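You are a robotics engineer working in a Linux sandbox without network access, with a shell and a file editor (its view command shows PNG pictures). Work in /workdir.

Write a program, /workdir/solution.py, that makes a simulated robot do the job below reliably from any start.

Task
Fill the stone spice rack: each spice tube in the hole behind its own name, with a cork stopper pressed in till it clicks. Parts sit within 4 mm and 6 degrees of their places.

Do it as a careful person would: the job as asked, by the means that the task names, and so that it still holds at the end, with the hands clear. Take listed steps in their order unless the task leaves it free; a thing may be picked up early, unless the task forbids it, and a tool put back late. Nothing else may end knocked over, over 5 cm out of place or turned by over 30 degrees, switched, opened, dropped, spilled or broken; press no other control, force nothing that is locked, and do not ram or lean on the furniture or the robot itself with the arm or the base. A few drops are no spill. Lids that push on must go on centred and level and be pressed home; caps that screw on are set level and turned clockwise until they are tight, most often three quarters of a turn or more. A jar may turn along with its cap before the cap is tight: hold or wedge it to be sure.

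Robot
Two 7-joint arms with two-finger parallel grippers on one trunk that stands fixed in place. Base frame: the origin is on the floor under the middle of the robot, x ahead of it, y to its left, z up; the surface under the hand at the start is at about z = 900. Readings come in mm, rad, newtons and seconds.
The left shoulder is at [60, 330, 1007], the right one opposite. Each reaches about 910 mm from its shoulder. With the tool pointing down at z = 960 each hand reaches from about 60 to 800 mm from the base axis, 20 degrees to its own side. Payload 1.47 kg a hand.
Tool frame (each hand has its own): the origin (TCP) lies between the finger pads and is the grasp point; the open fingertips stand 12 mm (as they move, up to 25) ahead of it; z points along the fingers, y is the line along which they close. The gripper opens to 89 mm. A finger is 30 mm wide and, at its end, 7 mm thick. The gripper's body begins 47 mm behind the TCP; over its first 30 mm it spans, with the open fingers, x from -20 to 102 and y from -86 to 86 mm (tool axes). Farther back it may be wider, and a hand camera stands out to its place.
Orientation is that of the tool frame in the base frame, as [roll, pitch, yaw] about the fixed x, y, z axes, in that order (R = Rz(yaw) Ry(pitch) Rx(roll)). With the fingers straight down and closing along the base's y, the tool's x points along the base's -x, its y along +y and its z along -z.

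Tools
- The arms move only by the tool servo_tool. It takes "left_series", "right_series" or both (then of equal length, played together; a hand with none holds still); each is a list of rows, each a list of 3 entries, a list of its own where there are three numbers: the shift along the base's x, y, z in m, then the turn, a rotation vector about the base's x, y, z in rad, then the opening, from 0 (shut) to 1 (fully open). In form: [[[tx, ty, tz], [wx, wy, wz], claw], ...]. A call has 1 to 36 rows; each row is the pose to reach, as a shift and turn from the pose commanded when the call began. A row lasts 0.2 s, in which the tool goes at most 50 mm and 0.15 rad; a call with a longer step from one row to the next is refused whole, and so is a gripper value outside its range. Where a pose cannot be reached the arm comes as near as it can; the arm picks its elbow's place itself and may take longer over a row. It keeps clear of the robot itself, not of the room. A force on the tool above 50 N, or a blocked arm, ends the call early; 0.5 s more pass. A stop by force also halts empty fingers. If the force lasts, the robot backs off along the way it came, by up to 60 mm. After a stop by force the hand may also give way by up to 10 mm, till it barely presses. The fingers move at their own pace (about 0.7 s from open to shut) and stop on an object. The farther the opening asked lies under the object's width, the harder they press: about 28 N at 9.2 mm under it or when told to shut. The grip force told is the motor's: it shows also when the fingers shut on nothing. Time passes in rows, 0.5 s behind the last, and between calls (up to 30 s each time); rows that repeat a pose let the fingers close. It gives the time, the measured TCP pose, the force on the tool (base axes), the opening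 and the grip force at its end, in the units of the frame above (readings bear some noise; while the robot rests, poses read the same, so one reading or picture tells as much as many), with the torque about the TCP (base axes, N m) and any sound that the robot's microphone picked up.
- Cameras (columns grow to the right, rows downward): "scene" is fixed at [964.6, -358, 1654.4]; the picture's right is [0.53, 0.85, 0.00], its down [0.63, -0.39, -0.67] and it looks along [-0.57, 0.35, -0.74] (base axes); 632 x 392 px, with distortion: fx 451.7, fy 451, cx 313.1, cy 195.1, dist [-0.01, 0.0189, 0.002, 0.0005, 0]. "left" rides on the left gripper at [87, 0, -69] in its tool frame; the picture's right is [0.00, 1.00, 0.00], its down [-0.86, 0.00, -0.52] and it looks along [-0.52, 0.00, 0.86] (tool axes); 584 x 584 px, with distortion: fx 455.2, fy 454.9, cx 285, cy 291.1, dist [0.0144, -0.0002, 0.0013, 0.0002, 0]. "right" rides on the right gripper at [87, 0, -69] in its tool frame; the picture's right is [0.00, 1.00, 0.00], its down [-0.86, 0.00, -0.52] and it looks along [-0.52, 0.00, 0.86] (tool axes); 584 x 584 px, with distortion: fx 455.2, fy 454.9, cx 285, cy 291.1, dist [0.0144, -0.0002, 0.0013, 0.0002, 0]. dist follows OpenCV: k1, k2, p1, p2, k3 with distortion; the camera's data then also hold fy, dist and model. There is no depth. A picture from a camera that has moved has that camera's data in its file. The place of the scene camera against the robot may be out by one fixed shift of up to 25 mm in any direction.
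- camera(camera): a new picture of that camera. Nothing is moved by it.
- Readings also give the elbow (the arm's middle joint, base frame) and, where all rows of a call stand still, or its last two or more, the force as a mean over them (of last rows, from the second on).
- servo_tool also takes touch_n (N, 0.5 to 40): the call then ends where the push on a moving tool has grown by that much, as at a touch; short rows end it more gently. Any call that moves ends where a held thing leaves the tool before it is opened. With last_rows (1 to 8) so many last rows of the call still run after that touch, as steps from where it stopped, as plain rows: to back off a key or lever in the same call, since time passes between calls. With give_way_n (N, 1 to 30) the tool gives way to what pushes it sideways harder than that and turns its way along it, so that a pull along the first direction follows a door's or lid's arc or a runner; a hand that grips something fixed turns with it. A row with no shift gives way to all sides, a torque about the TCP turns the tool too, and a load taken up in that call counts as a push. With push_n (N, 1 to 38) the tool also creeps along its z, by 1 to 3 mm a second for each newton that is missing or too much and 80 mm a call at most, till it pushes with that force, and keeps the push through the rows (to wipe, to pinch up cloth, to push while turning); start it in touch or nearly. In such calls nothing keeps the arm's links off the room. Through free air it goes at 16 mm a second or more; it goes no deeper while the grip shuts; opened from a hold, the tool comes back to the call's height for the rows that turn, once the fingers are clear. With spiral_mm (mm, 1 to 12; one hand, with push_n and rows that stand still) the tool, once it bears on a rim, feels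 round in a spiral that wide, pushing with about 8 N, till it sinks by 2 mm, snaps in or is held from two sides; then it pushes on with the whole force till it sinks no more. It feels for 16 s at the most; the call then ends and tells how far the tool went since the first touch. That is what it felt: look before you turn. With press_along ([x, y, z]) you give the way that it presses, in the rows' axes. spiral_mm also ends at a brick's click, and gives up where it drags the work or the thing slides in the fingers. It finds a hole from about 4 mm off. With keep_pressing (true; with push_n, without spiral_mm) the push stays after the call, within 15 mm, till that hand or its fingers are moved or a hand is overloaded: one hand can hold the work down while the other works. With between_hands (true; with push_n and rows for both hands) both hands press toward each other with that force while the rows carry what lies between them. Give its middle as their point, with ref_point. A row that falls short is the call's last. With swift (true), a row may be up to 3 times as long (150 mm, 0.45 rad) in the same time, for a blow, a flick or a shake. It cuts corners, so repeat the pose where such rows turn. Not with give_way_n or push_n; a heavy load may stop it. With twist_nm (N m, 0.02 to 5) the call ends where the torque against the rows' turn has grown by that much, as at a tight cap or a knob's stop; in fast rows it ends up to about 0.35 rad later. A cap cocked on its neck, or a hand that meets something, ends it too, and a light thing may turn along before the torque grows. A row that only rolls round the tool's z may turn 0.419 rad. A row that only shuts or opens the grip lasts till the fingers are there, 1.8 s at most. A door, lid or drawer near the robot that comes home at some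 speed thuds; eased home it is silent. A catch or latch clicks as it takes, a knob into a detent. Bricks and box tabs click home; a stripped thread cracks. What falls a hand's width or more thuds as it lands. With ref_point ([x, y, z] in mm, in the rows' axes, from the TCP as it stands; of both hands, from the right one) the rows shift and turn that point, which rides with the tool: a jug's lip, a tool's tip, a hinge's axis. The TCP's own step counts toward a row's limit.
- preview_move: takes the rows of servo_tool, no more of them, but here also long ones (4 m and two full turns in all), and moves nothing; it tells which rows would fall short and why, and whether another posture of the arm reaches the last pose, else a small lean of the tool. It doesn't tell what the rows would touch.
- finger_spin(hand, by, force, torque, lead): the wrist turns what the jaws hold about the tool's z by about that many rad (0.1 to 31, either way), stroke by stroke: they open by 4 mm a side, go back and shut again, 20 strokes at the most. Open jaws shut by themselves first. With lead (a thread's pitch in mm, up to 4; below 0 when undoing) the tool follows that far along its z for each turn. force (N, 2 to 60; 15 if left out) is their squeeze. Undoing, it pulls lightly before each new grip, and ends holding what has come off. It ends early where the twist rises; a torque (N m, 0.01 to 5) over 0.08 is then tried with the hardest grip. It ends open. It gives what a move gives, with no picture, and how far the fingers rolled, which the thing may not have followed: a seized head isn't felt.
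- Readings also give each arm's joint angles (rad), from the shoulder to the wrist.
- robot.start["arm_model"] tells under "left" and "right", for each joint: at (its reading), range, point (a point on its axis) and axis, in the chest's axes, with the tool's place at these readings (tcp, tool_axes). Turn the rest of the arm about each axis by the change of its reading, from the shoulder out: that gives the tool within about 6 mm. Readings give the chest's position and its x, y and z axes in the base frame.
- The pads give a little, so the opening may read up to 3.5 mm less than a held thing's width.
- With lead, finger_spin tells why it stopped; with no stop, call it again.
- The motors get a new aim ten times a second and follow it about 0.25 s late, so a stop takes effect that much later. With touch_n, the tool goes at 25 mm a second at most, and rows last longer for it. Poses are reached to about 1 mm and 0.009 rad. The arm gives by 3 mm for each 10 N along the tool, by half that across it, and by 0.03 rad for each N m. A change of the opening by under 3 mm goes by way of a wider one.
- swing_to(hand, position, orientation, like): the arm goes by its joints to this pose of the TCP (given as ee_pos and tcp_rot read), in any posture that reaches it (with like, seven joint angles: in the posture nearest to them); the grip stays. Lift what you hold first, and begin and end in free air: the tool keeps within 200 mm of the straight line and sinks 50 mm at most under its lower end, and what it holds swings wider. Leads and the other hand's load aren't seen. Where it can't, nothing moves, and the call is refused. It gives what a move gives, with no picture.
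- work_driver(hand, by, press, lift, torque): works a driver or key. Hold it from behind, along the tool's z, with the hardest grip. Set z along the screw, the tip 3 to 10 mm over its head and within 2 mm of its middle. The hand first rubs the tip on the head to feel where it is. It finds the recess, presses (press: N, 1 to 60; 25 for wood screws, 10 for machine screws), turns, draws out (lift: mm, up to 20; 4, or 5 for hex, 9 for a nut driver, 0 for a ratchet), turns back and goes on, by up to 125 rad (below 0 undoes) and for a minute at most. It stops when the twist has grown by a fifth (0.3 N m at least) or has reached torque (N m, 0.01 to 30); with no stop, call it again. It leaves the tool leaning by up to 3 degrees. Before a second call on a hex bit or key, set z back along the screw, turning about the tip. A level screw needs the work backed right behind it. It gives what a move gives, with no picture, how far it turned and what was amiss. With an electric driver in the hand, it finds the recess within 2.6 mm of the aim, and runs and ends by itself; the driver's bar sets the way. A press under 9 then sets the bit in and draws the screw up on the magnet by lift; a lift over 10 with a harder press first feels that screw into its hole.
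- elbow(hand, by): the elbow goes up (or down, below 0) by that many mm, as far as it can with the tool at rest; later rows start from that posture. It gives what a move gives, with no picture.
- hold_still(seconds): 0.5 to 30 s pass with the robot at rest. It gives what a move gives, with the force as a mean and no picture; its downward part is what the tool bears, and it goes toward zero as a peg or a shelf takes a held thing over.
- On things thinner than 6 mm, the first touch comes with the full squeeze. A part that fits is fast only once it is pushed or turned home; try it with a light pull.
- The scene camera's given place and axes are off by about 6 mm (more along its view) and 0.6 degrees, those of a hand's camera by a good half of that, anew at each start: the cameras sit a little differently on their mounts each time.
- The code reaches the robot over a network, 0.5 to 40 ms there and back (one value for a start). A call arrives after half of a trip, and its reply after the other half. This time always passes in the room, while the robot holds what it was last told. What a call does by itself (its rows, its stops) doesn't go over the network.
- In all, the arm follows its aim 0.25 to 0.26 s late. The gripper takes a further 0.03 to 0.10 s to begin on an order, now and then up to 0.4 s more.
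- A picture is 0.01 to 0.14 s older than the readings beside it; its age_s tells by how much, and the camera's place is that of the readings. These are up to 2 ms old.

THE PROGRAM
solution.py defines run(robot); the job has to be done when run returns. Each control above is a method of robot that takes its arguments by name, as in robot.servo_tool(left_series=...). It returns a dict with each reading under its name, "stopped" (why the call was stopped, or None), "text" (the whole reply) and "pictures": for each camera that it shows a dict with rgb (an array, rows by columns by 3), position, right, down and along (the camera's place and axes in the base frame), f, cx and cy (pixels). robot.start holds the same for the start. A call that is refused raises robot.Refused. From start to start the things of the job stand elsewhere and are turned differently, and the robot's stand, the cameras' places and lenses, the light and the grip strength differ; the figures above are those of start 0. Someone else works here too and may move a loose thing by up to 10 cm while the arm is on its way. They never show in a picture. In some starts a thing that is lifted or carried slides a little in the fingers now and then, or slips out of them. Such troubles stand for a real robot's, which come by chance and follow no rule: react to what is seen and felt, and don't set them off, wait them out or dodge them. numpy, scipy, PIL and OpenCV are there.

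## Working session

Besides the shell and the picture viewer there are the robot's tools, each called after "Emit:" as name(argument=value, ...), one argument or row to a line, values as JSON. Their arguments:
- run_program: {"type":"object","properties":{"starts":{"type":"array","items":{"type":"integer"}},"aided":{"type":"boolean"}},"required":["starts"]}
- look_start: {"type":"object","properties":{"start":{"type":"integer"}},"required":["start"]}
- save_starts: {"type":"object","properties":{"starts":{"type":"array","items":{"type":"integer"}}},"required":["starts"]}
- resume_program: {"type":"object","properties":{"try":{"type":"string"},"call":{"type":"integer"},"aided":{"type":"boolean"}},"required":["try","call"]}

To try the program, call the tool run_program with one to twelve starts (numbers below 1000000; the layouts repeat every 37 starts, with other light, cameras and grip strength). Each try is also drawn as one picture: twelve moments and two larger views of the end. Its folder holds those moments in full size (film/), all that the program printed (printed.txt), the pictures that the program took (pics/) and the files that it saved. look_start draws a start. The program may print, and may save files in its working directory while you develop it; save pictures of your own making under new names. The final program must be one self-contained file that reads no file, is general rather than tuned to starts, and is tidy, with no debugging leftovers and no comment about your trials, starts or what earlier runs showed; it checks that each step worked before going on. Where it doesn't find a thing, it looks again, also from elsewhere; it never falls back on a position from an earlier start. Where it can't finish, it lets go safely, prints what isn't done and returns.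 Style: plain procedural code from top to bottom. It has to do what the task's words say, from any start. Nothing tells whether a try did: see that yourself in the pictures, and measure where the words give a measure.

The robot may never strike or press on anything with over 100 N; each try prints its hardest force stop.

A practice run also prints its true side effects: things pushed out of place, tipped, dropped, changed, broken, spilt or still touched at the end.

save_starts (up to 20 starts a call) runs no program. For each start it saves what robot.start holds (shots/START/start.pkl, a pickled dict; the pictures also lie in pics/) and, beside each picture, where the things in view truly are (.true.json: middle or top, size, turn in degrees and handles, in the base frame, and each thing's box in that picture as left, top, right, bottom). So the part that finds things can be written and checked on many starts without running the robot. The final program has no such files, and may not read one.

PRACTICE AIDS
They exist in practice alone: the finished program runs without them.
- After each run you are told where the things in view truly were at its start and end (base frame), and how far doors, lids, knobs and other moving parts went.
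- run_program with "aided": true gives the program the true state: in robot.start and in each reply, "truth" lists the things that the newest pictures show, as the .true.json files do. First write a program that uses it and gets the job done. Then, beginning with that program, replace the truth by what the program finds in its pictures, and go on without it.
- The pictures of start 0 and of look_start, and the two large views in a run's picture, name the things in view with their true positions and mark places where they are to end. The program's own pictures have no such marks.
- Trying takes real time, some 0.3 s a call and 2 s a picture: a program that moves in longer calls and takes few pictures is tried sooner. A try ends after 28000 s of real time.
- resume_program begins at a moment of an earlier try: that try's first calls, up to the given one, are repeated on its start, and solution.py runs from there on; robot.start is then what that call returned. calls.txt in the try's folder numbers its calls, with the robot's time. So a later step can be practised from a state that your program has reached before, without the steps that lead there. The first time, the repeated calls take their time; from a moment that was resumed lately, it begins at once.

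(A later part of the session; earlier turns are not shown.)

```bash
cd /workdir; ls; ls runs | tail -30; wc -l src/*.py; cat dev/ev.sh; cat dev/sh.sh; cat dev/build.py
```

```text
dev
pics
runs
shots
solution.py
src
start0
011_start23
011_start8
012_start1
012_start2
012_start21
012_start22
012_start23
012_start3
012_start33
012_start35
012_start4
012_start5
012_start6
012_start7
013_start40
013_start46
013_start50
013_start57
014_start100
014_start101
014_start102
014_start103
014_start104
014_start109
015_start100
015_start103
015_start104
015_start109
015_start111
015_start4
   87 src/00_head.py
  142 src/10_camera.py
  105 src/15_shapes.py
  131 src/20_rack.py
  188 src/30_motion.py
  385 src/40_seeing.py
  132 src/45_fallen.py
  243 src/50_planning.py
  235 src/60_handling.py
   95 src/70_job.py
 1743 total
#!/bin/bash
# events of a run
grep -n "^SETBACK\|^DROPPED\|^FALLEN\|^plan\|^in_the_way\|stopped in\|force on" runs/$1/log.txt | sed -e 's/np.float64(\([^)]*\))/\1/g; s/array(\([^)]*\))/\1/g; s/ F \[.*\] g.*\] \[/ [/; s/; the commanded pose.*//; s/  */ /g' | cut -c1-${2:-170}
#!/bin/bash
# show lines a..b of a run's log, compactly
sed -n "$2,$3p" runs/$1/log.txt | grep -v "^find_rack\|^spot_\|^ \[\|^fit_resting\|^TRUTH rack\|^TRUTH .* tube" | sed -e "s/'hardest press[^']*', //g; s/'stops so far: [0-9]*',\? \?//; s/np.float64(\([^)]*\))/\1/g; s/; the commanded pose.*//; s/the force on the tool changed by as much as was asked/TOUCH/; s/{'touch_n': \([0-9]*\)}/T\1/; s/ servo//; s/ t[0-9.]* / /; s/ cpu.*//; s/  */ /g; s/\[ /[/g" | cut -c1-${4:-190}
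import sys,glob,re
src='\n\n'.join(open(f).read().rstrip('\n')+'\n' for f in sorted(glob.glob('/workdir/src/*.py')))
if 'final' in sys.argv:
    src='\n'.join(l for l in src.split('\n') if not re.match(r'\s*log(_\w+)?\(',l)).replace(' + DEV_MISS()','')
else:
    src+=open('/workdir/dev/devlog.py').read()+'\n'.join(a for a in sys.argv[1:] if '=' in a)+'\n'
compile(src,'solution.py','exec'); open('/workdir/solution.py','w').write(src); print(src.count('\n'),'lines')
```

```bash
cd /workdir; cat src/00_head.py src/30_motion.py src/70_job.py
```

```text
"""Fills the stone spice rack: each tube into the hole behind its name, then a cork pressed into each tube.

Lengths are in mm, angles in rad, places in the robot's base frame. The hands work leaning away from
the robot with their cameras on top: that gives them more reach, and the cameras look straight down.
A hand's attitude is a heading (the way it points, seen from above) and a tilt (from straight down).
"""
import itertools

import cv2
import numpy as np
from scipy.ndimage import gaussian_filter1d
from scipy.optimize import least_squares, linear_sum_assignment
from scipy.spatial.transform import Rotation

UP = np.array([0.0, 0.0, 1.0])
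TABLE = 900.0

# The rack, in its own frame.
LABELS = {"cinnamon": (150, 90, 35), "cloves": (220, 40, 35), "star anise": (125, 60, 160),
          "cardamom": (55, 140, 75), "orange peel": (245, 125, 45), "allspice": (50, 110, 190),
          "ginger": (245, 205, 70)}
# How the tubes look in light that gives the table this colour: the label on the side, and the spice from above.
WOOD = (220, 143, 87)
LOOKS = {"cinnamon": [(95, 50, 15), (125, 75, 55)], "cloves": [(130, 35, 20), (80, 60, 45)],
         "star anise": [(70, 25, 75), (100, 65, 50)], "cardamom": [(40, 70, 25), (125, 125, 70)],
         "orange peel": [(135, 60, 10), (195, 110, 55)], "allspice": [(35, 55, 90), (85, 70, 55)],
         "ginger": [(145, 105, 10), (165, 135, 80)]}
RACK_HALF = np.array([157.5, 37.5])
RACK_TOP = TABLE + 38
PITCH = 43.0
HOLES = np.array([(PITCH * k, 14.2) for k in range(-3, 4)])
HOLE_RADIUS = 14.3
HOLE_FLOOR = TABLE + 8
STRIP = (-34.8, -6.1)
LABEL_HALF = 20.0
# Discs that cover the rack as seen from above: x, y, radius.
RACK_DISCS = [(x, 0, 41.5) for x in np.linspace(-117, 117, 8)] + [
    (i * x, j * y, radius) for x, y, radius in ((139, 19, 20), (152, 32, 7)) for i in (1, -1) for j in (1, -1)]

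# The parts. band: radius, lower and upper height and top bevel of what shows best (a tube's label, a cork's head).
# top: the height of the surface that shows from above (the spice, the cork's top).
# grip: the height at which the tool's axis crosses the part's; ahead: how far that lies ahead of the TCP.
# seat: the height of the part's foot when it is in place. open, loose: finger gaps to take it and to let go.
# pushes: the forces (N) with which it is pushed home, the gentlest first.
# rests: how it may lie after a fall, as the lean of its axis and the height of its band's middle.
# tilts: the range of the hand's tilt in which it can be stood on the table.
TUBE = {"radius": 13.5, "height": 110.0, "band": (13.6, 41.5, 86.0, 0.0), "top": 74.0, "grip": 88.0,
        "ahead": 7.0, "seat": HOLE_FLOOR, "open": 36.0, "loose": 33.0, "pushes": (7, 12),
        "rests": [(np.pi / 2, 13.5)], "tilts": (-0.66, 1.26)}
CORK = {"radius": 15.0, "height": 27.0, "band": (15.0, 15.7, 26.0, 1.25), "top": 27.0, "grip": 20.5,
        "ahead": 15.5, "seat": HOLE_FLOOR + 97, "open": 39.5, "loose": 36.0, "pushes": (7, 12, 20),
        "rests": [(0.0, 20.85), (1.27, 15.9), (np.pi / 2, 15.0), (np.pi, 6.15)], "tilts": (-0.46, 1.02)}
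POT_RADIUS, POT_TOP, POT_HANDLE = 118.0, TABLE + 150, 45.0

# The robot.
SHOULDERS = {"left": np.array([60.0, 330.0, 1007.0]), "right": np.array([60.0, -330.0, 1007.0])}
WRIST_BEHIND, WRIST_ASIDE, ARM_SPAN = 247.0, 76.0, 632.0
PARKING = {"left": np.array([480.0, 340.0, 1200.0]), "right": np.array([480.0, -450.0, 1200.0])}
ELBOW_ASIDE = 420.0
FULL_GAP = 89.0
CAMERA_AT = np.array([87.0, 0.0, -69.0])
CAMERA_AXES = np.array([[0, -0.8556, -0.5176], [1, 0, 0], [0, -0.5176, 0.8556]])
LOOK_TILT = np.radians(31)
HAND_BOXES = [((-28, -55, -80), (28, 55, -47)), ((-38, -55, -160), (38, 55, -80)),
              ((-60, -40, -125), (-28, 40, -85)), ((28, -30, -110), (110, 30, -58)),
              ((-48, -48, -300), (48, 48, -160)), ((-128, -92, -295), (-48, 92, -198))]
FREE_HEIGHT = TABLE + 190
CARRY_HEIGHT = TABLE + 240
SURVEY_HEIGHT = TABLE + 340
TILTS = np.radians([6, 13, 19, 25, 31, 37, 43, 49, 55, 60])
HEADINGS = np.radians(np.arange(-150, 151, 4))

# When to give up: steps in all, and setbacks in a row.
MOST_STEPS, MOST_SETBACKS = 70, 6


class Setback(Exception):
    """A step did not work out; the program looks again and goes on from what it finds."""


def finger_boxes(gap):
    """One finger with its links as boxes in the tool frame."""
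    inner, tip = gap / 2, np.sqrt(55.0 ** 2 - (gap / 2 - 9) ** 2) - 29.9
    return [((-15, inner, tip - 8), (15, inner + 7, tip)),
            ((-16, inner, tip - 48), (16, inner + 13.5, tip - 8)),
            ((-19, inner, tip - 62), (19, inner + 32, tip - 42)),
            ((-12, inner + 10, tip - 85), (12, 60 + 0.6 * inner, tip - 55))]
# ---------------------------------------------------------------- moving


def tool_axes(heading, tilt):
    x = np.cos(tilt) * flat(heading) + np.sin(tilt) * UP
    z = np.sin(tilt) * flat(heading) - np.cos(tilt) * UP
    return np.stack([x, np.cross(z, x), z], 1)


def attitude(axes):
    """Heading and tilt of these tool axes."""
    return np.arctan2(axes[0, 1], -axes[1, 1]), np.arctan2(axes[2, 0], -axes[2, 2])


def other_hand(hand):
    return "left" if hand == "right" else "right"


def hand_for(place, usual="right"):
    """The hand on the side of this place; near the middle, the usual one."""
    return usual if abs(place[1]) < 130 else "left" if place[1] > 0 else "right"


def bearing(hand, place):
    return np.arctan2(place[1] - SHOULDERS[hand][1], place[0] - SHOULDERS[hand][0])


def stretch(hand, place, pointing):
    """How far the arm has to span for a TCP at this place with the fingers pointing this way."""
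    to_wrist = place - WRIST_BEHIND * pointing - SHOULDERS[hand]
    along = (to_wrist * pointing).sum(-1)
    return np.hypot(along, np.sqrt(np.maximum((to_wrist ** 2).sum(-1) - along ** 2, 0)) - WRIST_ASIDE)


def within_reach(hand, place, axes):
    """The place, drawn toward the shoulder as far as the arm's span requires."""
    for _ in range(200):
        if stretch(hand, place, axes[:, 2]) <= ARM_SPAN:
            break
        place = place - 3 * flat(bearing(hand, place - WRIST_BEHIND * axes[:, 2]))
    return place


def order(job, control, **arguments):
    reply = getattr(job["robot"], control)(**arguments)
    job["now"].update(reply)
    log_reply(job, control, arguments, reply)
    return reply


def hand_pose(job, hand):
    return (np.array(job["now"][hand + "_ee_pos"], float),
            Rotation.from_euler("xyz", job["now"][hand + "_tcp_rot"]).as_matrix())


def finger_gap(job, hand):
    return job["now"][hand + "_finger_gap"]


def play(job, hand, shifts, turns, **options):
    rows = [[(shift / 1000).tolist(), turn.tolist(), job["gap"][hand] / FULL_GAP] for shift, turn in zip(shifts, turns)]
    reply = order(job, "servo_tool", **{hand + "_series": rows}, **options)
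    job["clicked"] |= "snap" in reply["text"] or "click" in reply["text"]
    return reply


def stay(job, hand, rows=1, **options):
    return play(job, hand, np.zeros((rows, 3)), np.zeros((rows, 3)), **options)


def set_gap(job, hand, gap):
    job["gap"][hand] = gap
    stay(job, hand)


def move(job, hand, path, axes=None, step=45.0, settle=1, **options):
    """Takes the TCP along the path while it turns to the axes (if given). Tells whether it got through unstopped.

    A long way is gone in stages, so that the elbow can be brought in before it swings out far.
    """
    place, now = hand_pose(job, hand)
    corners = np.vstack([place, path])
    distances = np.r_[0, np.cumsum(np.linalg.norm(np.diff(corners, axis=0), axis=1) + 1e-6)]
    first, last = np.array(attitude(now)), np.array(attitude(now if axes is None else axes))
    count = int(max(distances[-1] / step, np.linalg.norm(last - first) / 0.125)) + 1
    stride = (distances[-1] + 150 * np.linalg.norm(last - first)) / count
    done = 0
    while done < count:
        if done:
            raise_elbow(job, hand)
        room = max(ELBOW_ASIDE - abs(job["now"][hand + "_elbow"][1]), 60)
        upto = min(done + int(np.clip(round(room / stride), 1, 24)), count)
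        shares = np.minimum(np.arange(done + 1, upto + 1 + settle * (upto == count)) / count, 1)
        place, now = hand_pose(job, hand)
        shifts = np.stack([np.interp(shares * distances[-1], distances, line) for line in corners.T], 1) - place
        turns = np.array([Rotation.from_matrix(tool_axes(*(first + share * (last - first))) @ now.T).as_rotvec()
                          for share in shares]) * (axes is not None)
        lead_in = int(max(np.linalg.norm(shifts[0]) / 48, np.linalg.norm(turns[0]) / 0.14)) + 2
        shifts, turns = (np.vstack([np.linspace(0, rows[0], lead_in)[1:-1], rows]) for rows in (shifts, turns))
        if play(job, hand, shifts, turns, **options)["stopped"]:
            return False
        done = upto
    return True


def is_at(job, hand, place, axes, slack):
    now_place, now_axes = hand_pose(job, hand)
    return (np.linalg.norm(now_place - place) < slack
            and Rotation.from_matrix(now_axes @ axes.T).magnitude() < 0.01 * slack)


def check_hold(job, hand):
    """Raises a setback if the hand has lost what it held."""
    held = job["held"][hand]
    if held and finger_gap(job, hand) < 2 * held["part"]["radius"] - 6:
        held["thing"]["foot"] = hand_pose(job, hand)[0]
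        job["held"][hand] = None
        lose(job, held["thing"], "a part slipped out of the fingers")


def reach(job, hand, path, axes, slack=3.0, **options):
    """Moves through free air and makes sure that the hand gets there with its load."""
    path = np.atleast_2d(path)
    for _ in range(3):
        move(job, hand, path, axes, **options)
        check_hold(job, hand)
        if is_at(job, hand, path[-1], axes, slack):
            return
        if np.linalg.norm(job["now"][hand + "_ft_force"]) > 4 or "blocked" in str(job["now"]["stopped"]):
            break
        path = path[min(np.argmin(np.linalg.norm(path - hand_pose(job, hand)[0], axis=1)) + 1, len(path) - 1):]
    raise Setback(f"the {hand} hand was held up on its way")


def way_up(hand, place, axes, height):
    """The path from a place straight up to a height; it bends toward the shoulder where the arm's reach ends."""
    return np.array([within_reach(hand, at_height(place, z), axes)
                     for z in np.linspace(place[2], max(height, place[2]), 9)])


def safe_height(job, hand):
    held = job["held"][hand]
    return CARRY_HEIGHT if held and held["part"] is TUBE else FREE_HEIGHT


def rise(job, hand):
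    place, axes = hand_pose(job, hand)
    if place[2] < safe_height(job, hand) - 3:
        move(job, hand, way_up(hand, place, axes, safe_height(job, hand))[1:], step=25, settle=0)
        check_hold(job, hand)


def travel(job, hand, place, axes):
    """Goes to a pose above everything that stands on the table, with the other hand out of the way."""
    if job["working"] == other_hand(hand):
        park(job, other_hand(hand))
    if abs(job["now"][hand + "_joint angles"][0]) > 2 and not job["held"][hand]:
        park(job, hand)
        unfold(job, hand)
    job["working"] = hand
    rise(job, hand)
    reach(job, hand, within_reach(hand, at_height(place, max(place[2], safe_height(job, hand))), axes), axes, 5.0)
    raise_elbow(job, hand)


def raise_elbow(job, hand):
    """Brings the elbow back over the line from shoulder to wrist when it has swung aside, above all outward."""
    (place, axes), elbow = hand_pose(job, hand), job["now"][hand + "_elbow"]
    aside = (elbow - SHOULDERS[hand]) @ flat(bearing(hand, place - WRIST_BEHIND * axes[:, 2]) + np.pi / 2)
    outward = aside * np.sign(elbow[1]) > 45 and abs(elbow[1]) > ELBOW_ASIDE - 50
    if (outward or abs(aside) > 110) and place[2] > FREE_HEIGHT - 60:
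        order(job, "elbow", hand=hand, by=150)


def park(job, hand):
    job["working"] = None
    rise(job, hand)
    move(job, hand, PARKING[hand], tool_axes(0, held_tilt(job, hand)), settle=0)


def unfold(job, hand):
    """Swings the arm to its parking place, elbow up and camera on top."""
    try:
        order(job, "swing_to", hand=hand, position=PARKING[hand].tolist(), like=[0, -0.7, 0, 2.1, 0, 1.4, 0],
              orientation=Rotation.from_matrix(tool_axes(0, LOOK_TILT)).as_euler("xyz").tolist())
    except job["robot"].Refused:
        park(job, hand)
    raise_elbow(job, hand)
# ---------------------------------------------------------------- the job


def take_stock(job):
    """Empties the hands, finds the rack and the parts, and stands up any that have fallen."""
    hand = job["working"] or "left"
    find_rack(job, other_hand(hand) if job["held"][hand] else hand)
    for hand in ("right", "left"):
        if not job["mount"][hand].any():
            calibrate(job, hand)
        if job["held"][hand]:
            set_down(job, hand, free_spots(job))
    if empty_holes(job):
        find_tubes(job)
    if not job["lost"]:
        find_corks(job)
    for thing in missing(job):
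        recover(job, thing)
    job["lost"] = None


def next_plan(job):
    """The plan for the next part and the hole it is meant for: the tubes come first, then the corks."""
    thing = in_the_way(job)
    if thing:
        return plan_aside(job, thing), None
    for part in (TUBE, CORK):
        holes = [hole for hole in range(7) if fitting(job, part, hole)]
        if holes:
            hole = next_hole(job, part, holes)
            return plan_step(job, fitting(job, part, hole), hole), hole
    raise Setback("a part is missing")


def do_next(job):
    (tilt, heading, thing, hand, spot), hole = next_plan(job)
    take(job, hand, thing, tilt, heading)
    if spot is None:
        seat(job, hand, hole)
    else:
        set_down(job, hand, [spot] + free_spots(job))


def note_setback(job, trouble):
    """Reports a setback; the way in which the hand last came at something is avoided from now on."""
    print("Setback:", trouble)
    log("SETBACK", trouble)
    job["balked"] += [job["trying"]] if job["trying"] else []
    job["trying"] = None


def withdraw(job, hand):
    """Puts down what the hand still holds and takes it clear of everything."""
    for _ in range(3):
        try:
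            if job["held"][hand]:
                set_down(job, hand, free_spots(job))
            park(job, hand)
            return
        except (Setback, job["robot"].Refused) as trouble:
            note_setback(job, trouble)


def left_to_do(job):
    if not job["names"]:
        return ["the rack was not found"]
    return [f"the {name} tube is not " + ("corked" if in_hole(job, TUBE, hole) else "in the rack")
            for hole, name in enumerate(job["names"]) if not in_hole(job, CORK, hole)]


def run(robot):
    job = {"robot": robot, "now": dict(robot.start), "working": None, "clicked": False,
           "gap": dict.fromkeys(SHOULDERS, FULL_GAP), "held": dict.fromkeys(SHOULDERS),
           "mount": dict.fromkeys(SHOULDERS, np.zeros(6)), "rack": None, "names": None, "things": [], "lost": None,
           "lying": {}, "sockets": [], "pots": [], "extent": np.zeros((0, 2)), "trying": None, "balked": []}
    for hand in ("right", "left"):
        unfold(job, hand)
    sure, most, setbacks = False, 0, 0
    for _ in range(MOST_STEPS):
        if not left_to_do(job) or setbacks >= MOST_SETBACKS:
            break
        try:
            if not sure:
                take_stock(job)
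            sure = True
            do_next(job)
            job["trying"] = None
        except (Setback, robot.Refused) as trouble:
            note_setback(job, trouble)
            sure, setbacks = False, setbacks + 1
        if len(racked(job)) > most:
            most, setbacks = len(racked(job)), 0
    for hand in SHOULDERS:
        withdraw(job, hand)
    print("Not done: " + "; ".join(left_to_do(job)) if left_to_do(job) else "The rack is filled and corked.")
```

```bash
cd /workdir; cat src/40_seeing.py
```

```text
# ---------------------------------------------------------------- finding the things


def standing(job, part=None):
    """The tubes and corks whose place is known, other than those in a hand."""
    held = [id(grip["thing"]) for grip in job["held"].values() if grip]
    return [thing for thing in job["things"] if id(thing) not in held and part in (None, thing["part"])]


def loose(job, part):
    return [thing for thing in standing(job, part) if thing["hole"] is None]


def in_hole(job, part, hole):
    return next((thing for thing in standing(job, part) if thing["hole"] == hole), None)


def forget(job, thing):
    job["things"] = [other for other in job["things"] if other is not thing]


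def lose(job, thing, reason):
    """Raises a setback after which this part is searched for, beginning at its last place."""
    forget(job, thing)
    job["lost"] = thing
    raise Setback(reason)


def missing(job):
    """The tubes, and one of the corks, whose place is not known."""
    known = [thing.get("name") for thing in job["things"]]
    tubes = [{"part": TUBE, "name": name} for name in job["names"] if name not in known]
    return tubes + [{"part": CORK}] * (known.count(None) < 7)


def lying_places(job):
    """Points along the fallen parts that had to be left lying for now."""
    return [place for places in job["lying"].values() for place in places]


def set_rack(job, pose):
    job["rack"] = pose
    for thing in standing(job):
        if thing["hole"] is not None:
            thing["foot"] = hole_place(pose, thing["hole"], thing["part"]["seat"])


def look(job, hand):
    picture = job["robot"].camera(camera=hand)["pictures"][hand]
    log_picture(job, hand, picture)
    return make_view(picture, job["mount"][hand], finger_gap(job, hand))


def look_at(job, hand, point, height, heading=None, tilt=LOOK_TILT):
    """A picture with this point in its middle, as far as the arm reaches; height is that of the TCP."""
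    axes = tool_axes(bearing(hand, point) if heading is None else heading, held_tilt(job, hand, tilt))
    camera, sight = axes @ CAMERA_AT, axes @ CAMERA_AXES[:, 2]
    travel(job, hand, point - camera + sight * (height + camera[2] - point[2]) / sight[2], axes)
    stay(job, hand)
    return look(job, hand)


def without(view, job, things, rack=False):
    """The view with these things, what the hands hold and, if asked, the rack marked as hidden."""
    view = {**view, "free": view["free"].copy()}
    rods = [(thing["part"], thing["foot"], UP) for thing in things]
    rods += [(held["part"], *held_pose(job, hand)) for hand, held in job["held"].items() if held]
    for part, foot, axis in rods:
        ring = (part["radius"] + 1) * flat_ring(12)
        blank_out(view, np.vstack([foot + ring, foot + ring + part["height"] * axis]))
    if rack:
        corners = RACK_HALF * [(1, 1), (1, -1), (-1, 1), (-1, -1)]
        blank_out(view, np.vstack([on_body(job["rack"], corners, z) for z in (TABLE, RACK_TOP)]))
    return view


def racked(job):
    return [thing for thing in standing(job) if thing["hole"] is not None]


def empty_holes(job):
    return [hole for hole in range(7) if not in_hole(job, TUBE, hole)]


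def labels_agree(view, pose, names):
    """Whether the labels in view fit their names better than those of their neighbours."""
    colours = label_colours(view, pose)
    shown = [k for k in range(7) if colours[k] is not None]
    misfit = [np.mean([min(colour_gap(colours[k], LABELS[names[k + shift]]), 1.0) if 0 <= k + shift < 7 else 0.5
                       for k in shown] or [0]) for shift in (0, -2, -1, 1, 2)]
    return np.argmin(misfit) == 0


def check_rack(job, view, trust=0.0):
    """Refines the rack's pose if the view shows the rack where it was; gives the edge marks, or None."""
    view = without(view, job, standing(job, TUBE))
    pose, marks, share = fit_rack(view, job["rack"], empty_holes(job), trust)
    log("check_rack", pose - job["rack"], round(share, 2), 0 if marks is None else len(marks[0]))
    if share < 0.65 or not labels_agree(view, pose, job["names"]):
        return None
    set_rack(job, pose)
    return marks


def shows_rack(job, view):
    """Whether enough of the rack's edges lie in the view to tell if it has moved."""
    points = on_body(job["rack"], rack_outline(empty_holes(job))[0], RACK_TOP)
    return (sample(without(view, job, standing(job, TUBE)), "free", points) > 0.99).sum() > 40


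def settle_rack(job, view, rough):
    """Fixes the rack's pose near a rough one, which may be out by whole holes; reads its labels the first time."""
    best = (0, None, None)
    for slip in (0, 1, -1, 2, -2):
        pose = rough + PITCH * slip * flat(rough[2])
        tubes = [{**thing, "foot": hole_place(pose, thing["hole"], thing["part"]["seat"])} for thing in racked(job)]
        clear = without(view, job, tubes)
        pose, marks, share = fit_rack(clear, pose, empty_holes(job))
        colours, names = label_colours(clear, pose), job["names"]
        if not names and all(colour is not None for colour in colours) and overhang(clear, pose) < 0.15:
            names = name_colours(colours, list(LABELS))
        log("find_rack", slip, pose, round(share, 2), bool(names), marks and len(marks[0]), overhang(clear, pose))
        if share > 0.65 and len(marks[0]) > best[0] and names and labels_agree(clear, pose, names):
            best = (len(marks[0]), pose, names)
    if best[2]:
        job["names"] = best[2]
        set_rack(job, best[1])
        log_truth(job, "rack", best[1])
    return bool(best[2])


def find_rack(job, hand):
    """Looks for the rack from high up, from several places if need be."""
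    middle = job["rack"][:2] if job["names"] else np.array([600, 0])
    for shift in ((0, 0), (0, 130), (0, -130), (130, 0), (-100, 0), (0, 260), (0, -260)):
        aim = at_height(middle + shift, RACK_TOP)
        for _ in range(2):
            hand = hand if job["held"][hand] and abs(aim[1]) < 250 else hand_for(aim, hand)
            view = look_at(job, hand, aim, SURVEY_HEIGHT)
            rough = search_rack(without(view, job, []), aim, 200, job["names"])
            if settle_rack(job, view, rough):
                return
            aim = at_height(rough, RACK_TOP) - 60 * flat(bearing(hand, rough))
    raise Setback("the rack is not to be seen")


def calibrate(job, hand):
    """Works out how the hand's camera sits on its mount from pictures of the rack taken in several attitudes."""
    stations = [(0, 130, 0.0, 31), (0, 0, 0.8, 35), (90, 0, 0.3, 43), (-90, 0, -0.2, 22), (0, 0, -0.8, 35),
                (30, 40, -0.4, 45)]
    sightings = []
    for along, higher, turn, tilt in stations * 4:
        before = job["rack"]
        point = on_body(before, (along, 0), RACK_TOP)
        view = look_at(job, hand, point, FREE_HEIGHT + higher, bearing(hand, point) + turn, np.radians(tilt))
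        marks = check_rack(job, view)
        if marks is not None:
            sightings.append((view, marks))
        else:
            find_rack(job, hand)
        if np.linalg.norm((job["rack"] - before) * [1, 1, 150]) > 14:
            sightings = []
        if len(sightings) >= len(stations):
            mount, pose, misfit = solve_mount(sightings, job["rack"])
            log("mount", hand, mount[:3], np.degrees(mount[3:]), round(misfit, 2))
            if misfit < 0.7:
                job["mount"][hand] = mount
                set_rack(job, pose)
                log_truth(job, "rack", pose)
                return
            sightings.pop(0)
    raise Setback(f"the {hand} camera could not be checked against the rack")


def wood_colour(view):
    rgb = view["rgb"][::4, ::4][view["free"][::4, ::4] > 0.99]
    warm = (np.abs(tint(rgb)) > 0.2) & (np.abs(np.angle(tint(rgb)) - 0.4) < 0.4)
    return np.median(rgb[warm] if warm.sum() > 200 else rgb, 0)


def name_costs(view, foot, others, names):
    """For each name, how badly it fits the label and the spice of the tube that stands here among the others."""
    points = skin(TUBE, view["at"], foot, UP)
    rays, spokes = unit(view["at"] - points), (points - foot) * [1, 1, 0]
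    shown = sample(view, "free", points) > 0.99
    for other in others:
        for z in other[2] + np.linspace(0, TUBE["height"], 12):
            crossing = points + rays * ((z - points[:, 2]) / rays[:, 2])[:, None]
            shown &= (z < points[:, 2]) | (np.linalg.norm((crossing - other)[:, :2], axis=1) > TUBE["radius"] + 2)
    label = shown & ((rays * spokes).sum(1) > 1.4) & (np.abs(points[:, 2] - foot[2] - 63) < 17) \
        & (np.linalg.norm(spokes, axis=1) > 13)
    spice = shown & (np.linalg.norm(spokes, axis=1) < 10)
    costs = np.zeros(len(names))
    for k, (patch, percentile, spread) in enumerate([(label, 50, (0.11, 0.06, 0.25)), (spice, 70, (0.16, 0.1, 0.2))]):
        if patch.sum() > 20 + 40 * k:
            seen = np.percentile(sample(view, "rgb", points[patch]), percentile, axis=0)
            wanted = np.array([LOOKS[name][k] for name in names], float)
            hue = tint(seen) - tint(wanted)
            shade = np.log((seen.max() + 1) / wood_colour(view).max() * max(WOOD) / wanted.max(1))
            costs += 4 * np.log1p(((np.c_[hue.real, hue.imag, shade] / spread) ** 2).sum(1) / 4)
    return costs


def name_tubes(job, views, feet, names):
    """A name for each of these tubes, and how much worse the next best choice of names would fit."""
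    costs = np.zeros((len(feet), len(names)))
    for row, foot in zip(costs, feet):
        for view in views:
            if fit_standing([view], TUBE["band"], foot, (1.5,))[1] > 0.35:
                row += name_costs(view, foot, [other for other in feet if other is not foot], names)
        for tube in loose(job, TUBE):
            row[names.index(tube["name"])] -= 10 * (np.linalg.norm(tube["foot"] - foot) < 3)
    rows, best = linear_sum_assignment(costs)
    rivals = [costs + 1e3 * np.outer(rows == row, np.arange(len(names)) == best[row]) for row in rows]
    margin = min(rival[linear_sum_assignment(rival)].sum() for rival in rivals) - costs[rows, best].sum()
    return [names[k] for k in best], margin


def spot_tubes(views, middle, span):
    """The feet of upright tubes that at least two of the views agree on, the clearest first."""
    found = []
    grid = level_grid(middle, span, 1.25, HOLE_FLOOR + TUBE["band"][2] - 4)
    for top in peaks(ring_map(views, grid, TUBE["band"][0]), grid, 0.25, 24, 24):
        foot, share = fit_standing(views, TUBE["band"], at_height(top, HOLE_FLOOR - 4), (4.0, 2.5, 1.5), rise=4.0)
        shares = sorted(fit_standing([view], TUBE["band"], foot, (1.5,))[1] for view in views)
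        log("spot_tube", foot, round(share, 2), np.round(shares, 2)) if shares[-2] > 0.3 else 0
        if share > 0.5 and shares[-2] > 0.4 and TABLE - 4 < foot[2] < HOLE_FLOOR + 4 \
                and all(np.linalg.norm(foot - other) > 22 for _, other in found):
            found.append((share, at_height(foot, HOLE_FLOOR if foot[2] > TABLE + 3 else TABLE)))
    return [foot for _, foot in sorted(found, key=lambda pair: -pair[0])]


def find_tubes(job):
    """Finds the upright tubes that are not in the rack yet, and looks until it can tell them apart."""
    names = [name for name in job["names"] if all(thing.get("name") != name for thing in racked(job))]
    expected = [tube["foot"] for tube in loose(job, TUBE)]
    if len(expected) < len(names) and job["lost"] and job["lost"]["part"] is TUBE:
        expected.append(job["lost"]["foot"])
    views, feet, found, margin = [], [], [], 0
    for shift in ((0, 30), (-60, -70), (70, -40), (-80, 40), (40, -150), (130, 40), (-120, -120), (0, -280)):
        unseen = [place for place in expected if all(np.linalg.norm((place - foot)[:2]) > 22 for foot in feet)]
        middle = np.mean(unseen or feet or [(550, 250, 0)], 0)
        aim = at_height(middle[:2] + shift, TABLE)
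        view = look_at(job, hand_for(aim, "left"), aim, SURVEY_HEIGHT - 50)
        views.append(without(view, job, racked(job), rack=True))
        fresh = spot_tubes(views[-3:], middle, 280) if len(views) > 1 else []
        feet = (fresh + [foot for foot in feet if all(np.linalg.norm(foot - new) > 22 for new in fresh)])[:len(names)]
        if feet:
            found, margin = name_tubes(job, views, feet, names)
        log("find_tubes", len(feet), len(names), margin)
        if len(feet) == len(names) and margin > 12:
            break
    if feet and margin < 3:
        raise Setback("the tubes can't be told apart")
    job["things"] = racked(job) + loose(job, CORK)
    for name, foot in zip(found, feet):
        job["things"].append({"part": TUBE, "name": name, "foot": foot, "hole": None})
        log_truth(job, name + " tube", foot)
    job["sockets"] += [foot for foot in feet
                       if foot[2] > TABLE and all(np.linalg.norm(foot - known) > 8 for known in job["sockets"])]


def woody(view, points):
    """The share of these points, of those in view, that show the warm colours of wood and cork."""
    colour, free = tint(sample(view, "rgb", points)), sample(view, "free", points)
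    return (free * (np.abs(colour) > 0.13) * (np.abs(np.angle(colour) - 0.4) < 0.55)).sum() / (free.sum() + 1e-6)


def spot_corks(job, view, middle, span):
    """The feet of the corks that stand on the table round this point."""
    view = without(view, job, standing(job, TUBE) + racked(job), rack=True)
    grid = level_grid(middle, span, 1.25, TABLE + CORK["band"][2])
    found = []
    for top in peaks(ring_map([view], grid, CORK["radius"]), grid, 0.45, 26, 14):
        foot, share = fit_standing([view], CORK["band"], at_height(top, TABLE))
        log("spot_cork", foot, round(share, 2), woody(view, top + 8 * flat_ring(12)), woody(view, foot + 30 * flat_ring(24)))
        if share > 0.4 and woody(view, top + 8 * flat_ring(12)) > 0.7 and woody(view, foot + 30 * flat_ring(24)) > 0.5:
            found.append(foot)
    return found


def note_corks(job, view, middle, span):
    """Brings the list of corks up to date with what this view shows."""
    feet = spot_corks(job, view, middle, span)
    clear = without(view, job, standing(job, TUBE) + racked(job), rack=True)
    for cork in loose(job, CORK):
        rim = cork["foot"] + CORK["height"] * UP + CORK["radius"] * flat_ring(12)
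        if any(np.linalg.norm(foot - cork["foot"]) < 25 for foot in feet):
            cork["foot"] = feet.pop(int(np.argmin([np.linalg.norm(foot - cork["foot"]) for foot in feet])))
        elif np.abs(rim - middle)[:, :2].max() < span and sample(clear, "free", rim).min() > 0.99:
            forget(job, cork)
    job["things"] += [{"part": CORK, "foot": foot, "hole": None} for foot in feet
                      if all(np.linalg.norm((foot - place)[:2]) > 20 for place in lying_places(job))]


def note_pots(job, views):
    """Notes big round things, so that the hands keep away from them."""
    grid = level_grid((700, -200), 520, 2.5, TABLE)
    clear = [without(view, job, standing(job), rack=True) for view in views]
    for middle in peaks(ring_map(clear, grid, POT_RADIUS), grid, 0.28, 2 * POT_RADIUS, 3):
        others = np.array([thing["foot"] for thing in standing(job)] + job["pots"] + [at_height(job["rack"], TABLE)])
        if np.linalg.norm(others - middle, axis=1).min() > POT_RADIUS and middle[0] > others[:, 0].min():
            job["pots"].append(middle)
            log("pot", middle)


def find_corks(job):
    """Looks over the table until it has found a cork for each tube that lacks one."""
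    wanted = sum(not in_hole(job, CORK, hole) for hole in range(7))
    views = []
    for spot in ((600, -290), (470, -270), (600, -60), (700, -330), (480, -430), (480, -60), (560, 170)):
        views.append(look_at(job, hand_for(spot), at_height(spot, TABLE), SURVEY_HEIGHT))
        note_corks(job, views[-1], at_height(spot, TABLE), 340)
        if len(views) > 1 and len(loose(job, CORK)) >= wanted:
            break
    note_pots(job, views)
    log_truth(job, "cork", [cork["foot"] for cork in loose(job, CORK)])


def held_pose(job, hand):
    """Foot and axis of what the hand holds."""
    place, axes = hand_pose(job, hand)
    return place + axes @ job["held"][hand]["foot"], axes @ job["held"][hand]["axis"]


def skin(part, eye, foot, axis):
    """Points on the opaque surfaces of a part that show from the eye."""
    radius, low, high, _ = part["band"]
    near = unit(np.cross(np.cross(axis, eye - foot + 1e-3), axis))
    spokes = flat_ring(72) @ np.array([near, np.cross(axis, near), axis])
    facing = spokes[spokes @ (eye - foot) > radius + 2]
    wall = (foot + radius * facing + np.arange(low, high, 1.5)[:, None, None] * axis).reshape(-1, 3)
    top = np.vstack([foot + part["top"] * axis + r * spokes[::int(14 / r)] for r in np.arange(1, radius - 1, 1.0)])
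    opening = top + (eye - top) * (max(high - part["top"], 0) / ((eye - top) @ axis))[:, None]
    return np.vstack([wall, top[np.linalg.norm(np.cross(opening - foot, axis), axis=1) < radius]])


def detail(view):
    """The view with a layer that has its fine pattern alone, free of light and shade."""
    pattern = cv2.GaussianBlur(view["log"], (0, 0), 1.0) - cv2.GaussianBlur(view["log"], (0, 0), 3.0)
    return {**view, "detail": np.tanh(pattern / 0.04)}


def note_hold(job, hand, thing, view):
    """Records how a part that has just been gripped lies in the hand, and what it looks like there."""
    part, (place, axes) = thing["part"], hand_pose(job, hand)
    foot, _ = fit_standing([view], part["band"], thing["foot"], (1.0, 0.5))
    log("note_hold", (foot - thing["foot"]) @ axes, (foot - place) @ axes)
    points = skin(part, view["at"], foot, UP)
    job["held"][hand] = {"thing": thing, "part": part,
                         "foot": (foot - place) @ axes * [1, 0, 1], "axis": unit(UP @ axes * [1, 0, 1]),
                         "gripped": (place, axes, foot, UP), "camera": {key: view[key] for key in ("at", "axes")},
                         "skin": points, "pattern": sample(detail(view), "detail", points)}


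def see_held(job, hand, view):
    """Finds how far the part has slid and turned in the fingers, by its pattern and outline as they were at first."""
    held = job["held"][hand]
    part, (place, axes, foot, axis), view = held["part"], held["gripped"], {**detail(view), **held["camera"]}
    middle, ways = foot + axis * part["height"] / 2, np.array([np.cross(axis, axes[:, 1]), axes[:, 1], -axis])
    outline, across = band_outline(view["at"], foot, axis, *part["band"])

    def moved(points, slides):
        turns = Rotation.from_rotvec(slides[:, 3:] * ways[1]).as_matrix().transpose(0, 2, 1)
        return (points - middle) @ turns + (middle + slides[:, :3] @ ways)[:, None]

    def likeness(slides, every):
        seen = sample(view, "detail", moved(held["skin"][::every], slides)).reshape(len(slides), -1)
        return (unit(seen) @ unit(held["pattern"][::every].ravel())
                + outline_score(view, moved(outline[::2], slides), across[::2])
                - np.abs(slides) @ [0.04, 0.02, 0.003, 40 / part["height"]])

    steps = np.array([1.0, 0.5, 1.5, 0.02])
    slides = np.array(list(itertools.product(range(-3, 4), [0], range(-2, 16), range(-9, 10)))) * steps
    slides = slides[np.argsort(likeness(slides, 5))[-6:]]
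    for scale in (0.5, 0.5, 0.25):
        slides = (slides[:, None] + scale * steps * list(itertools.product((0, -1, 1), repeat=4))).reshape(-1, 4)
        slides = slides[np.argsort(likeness(slides, 2))[-3:]]
    best, unmoved = likeness(np.array([slides[-1], np.zeros(4)]), 1)
    slid = best > unmoved + (0.12 if best > 0.95 else 0.3)
    if best > 0.6:
        ends = (moved(np.array([foot, foot + axis]), slides[-1:] * slid)[0] - place) @ axes
        held["foot"], held["axis"] = ends[0] * [1, 0, 1], unit((ends[1] - ends[0]) * [1, 0, 1])
    log("see_held", slides[-1][:3], round(np.degrees(slides[-1][3]), 1), round(best, 2), round(unmoved, 2), "SLID" if slid else "")
    log_held(job, hand)
```

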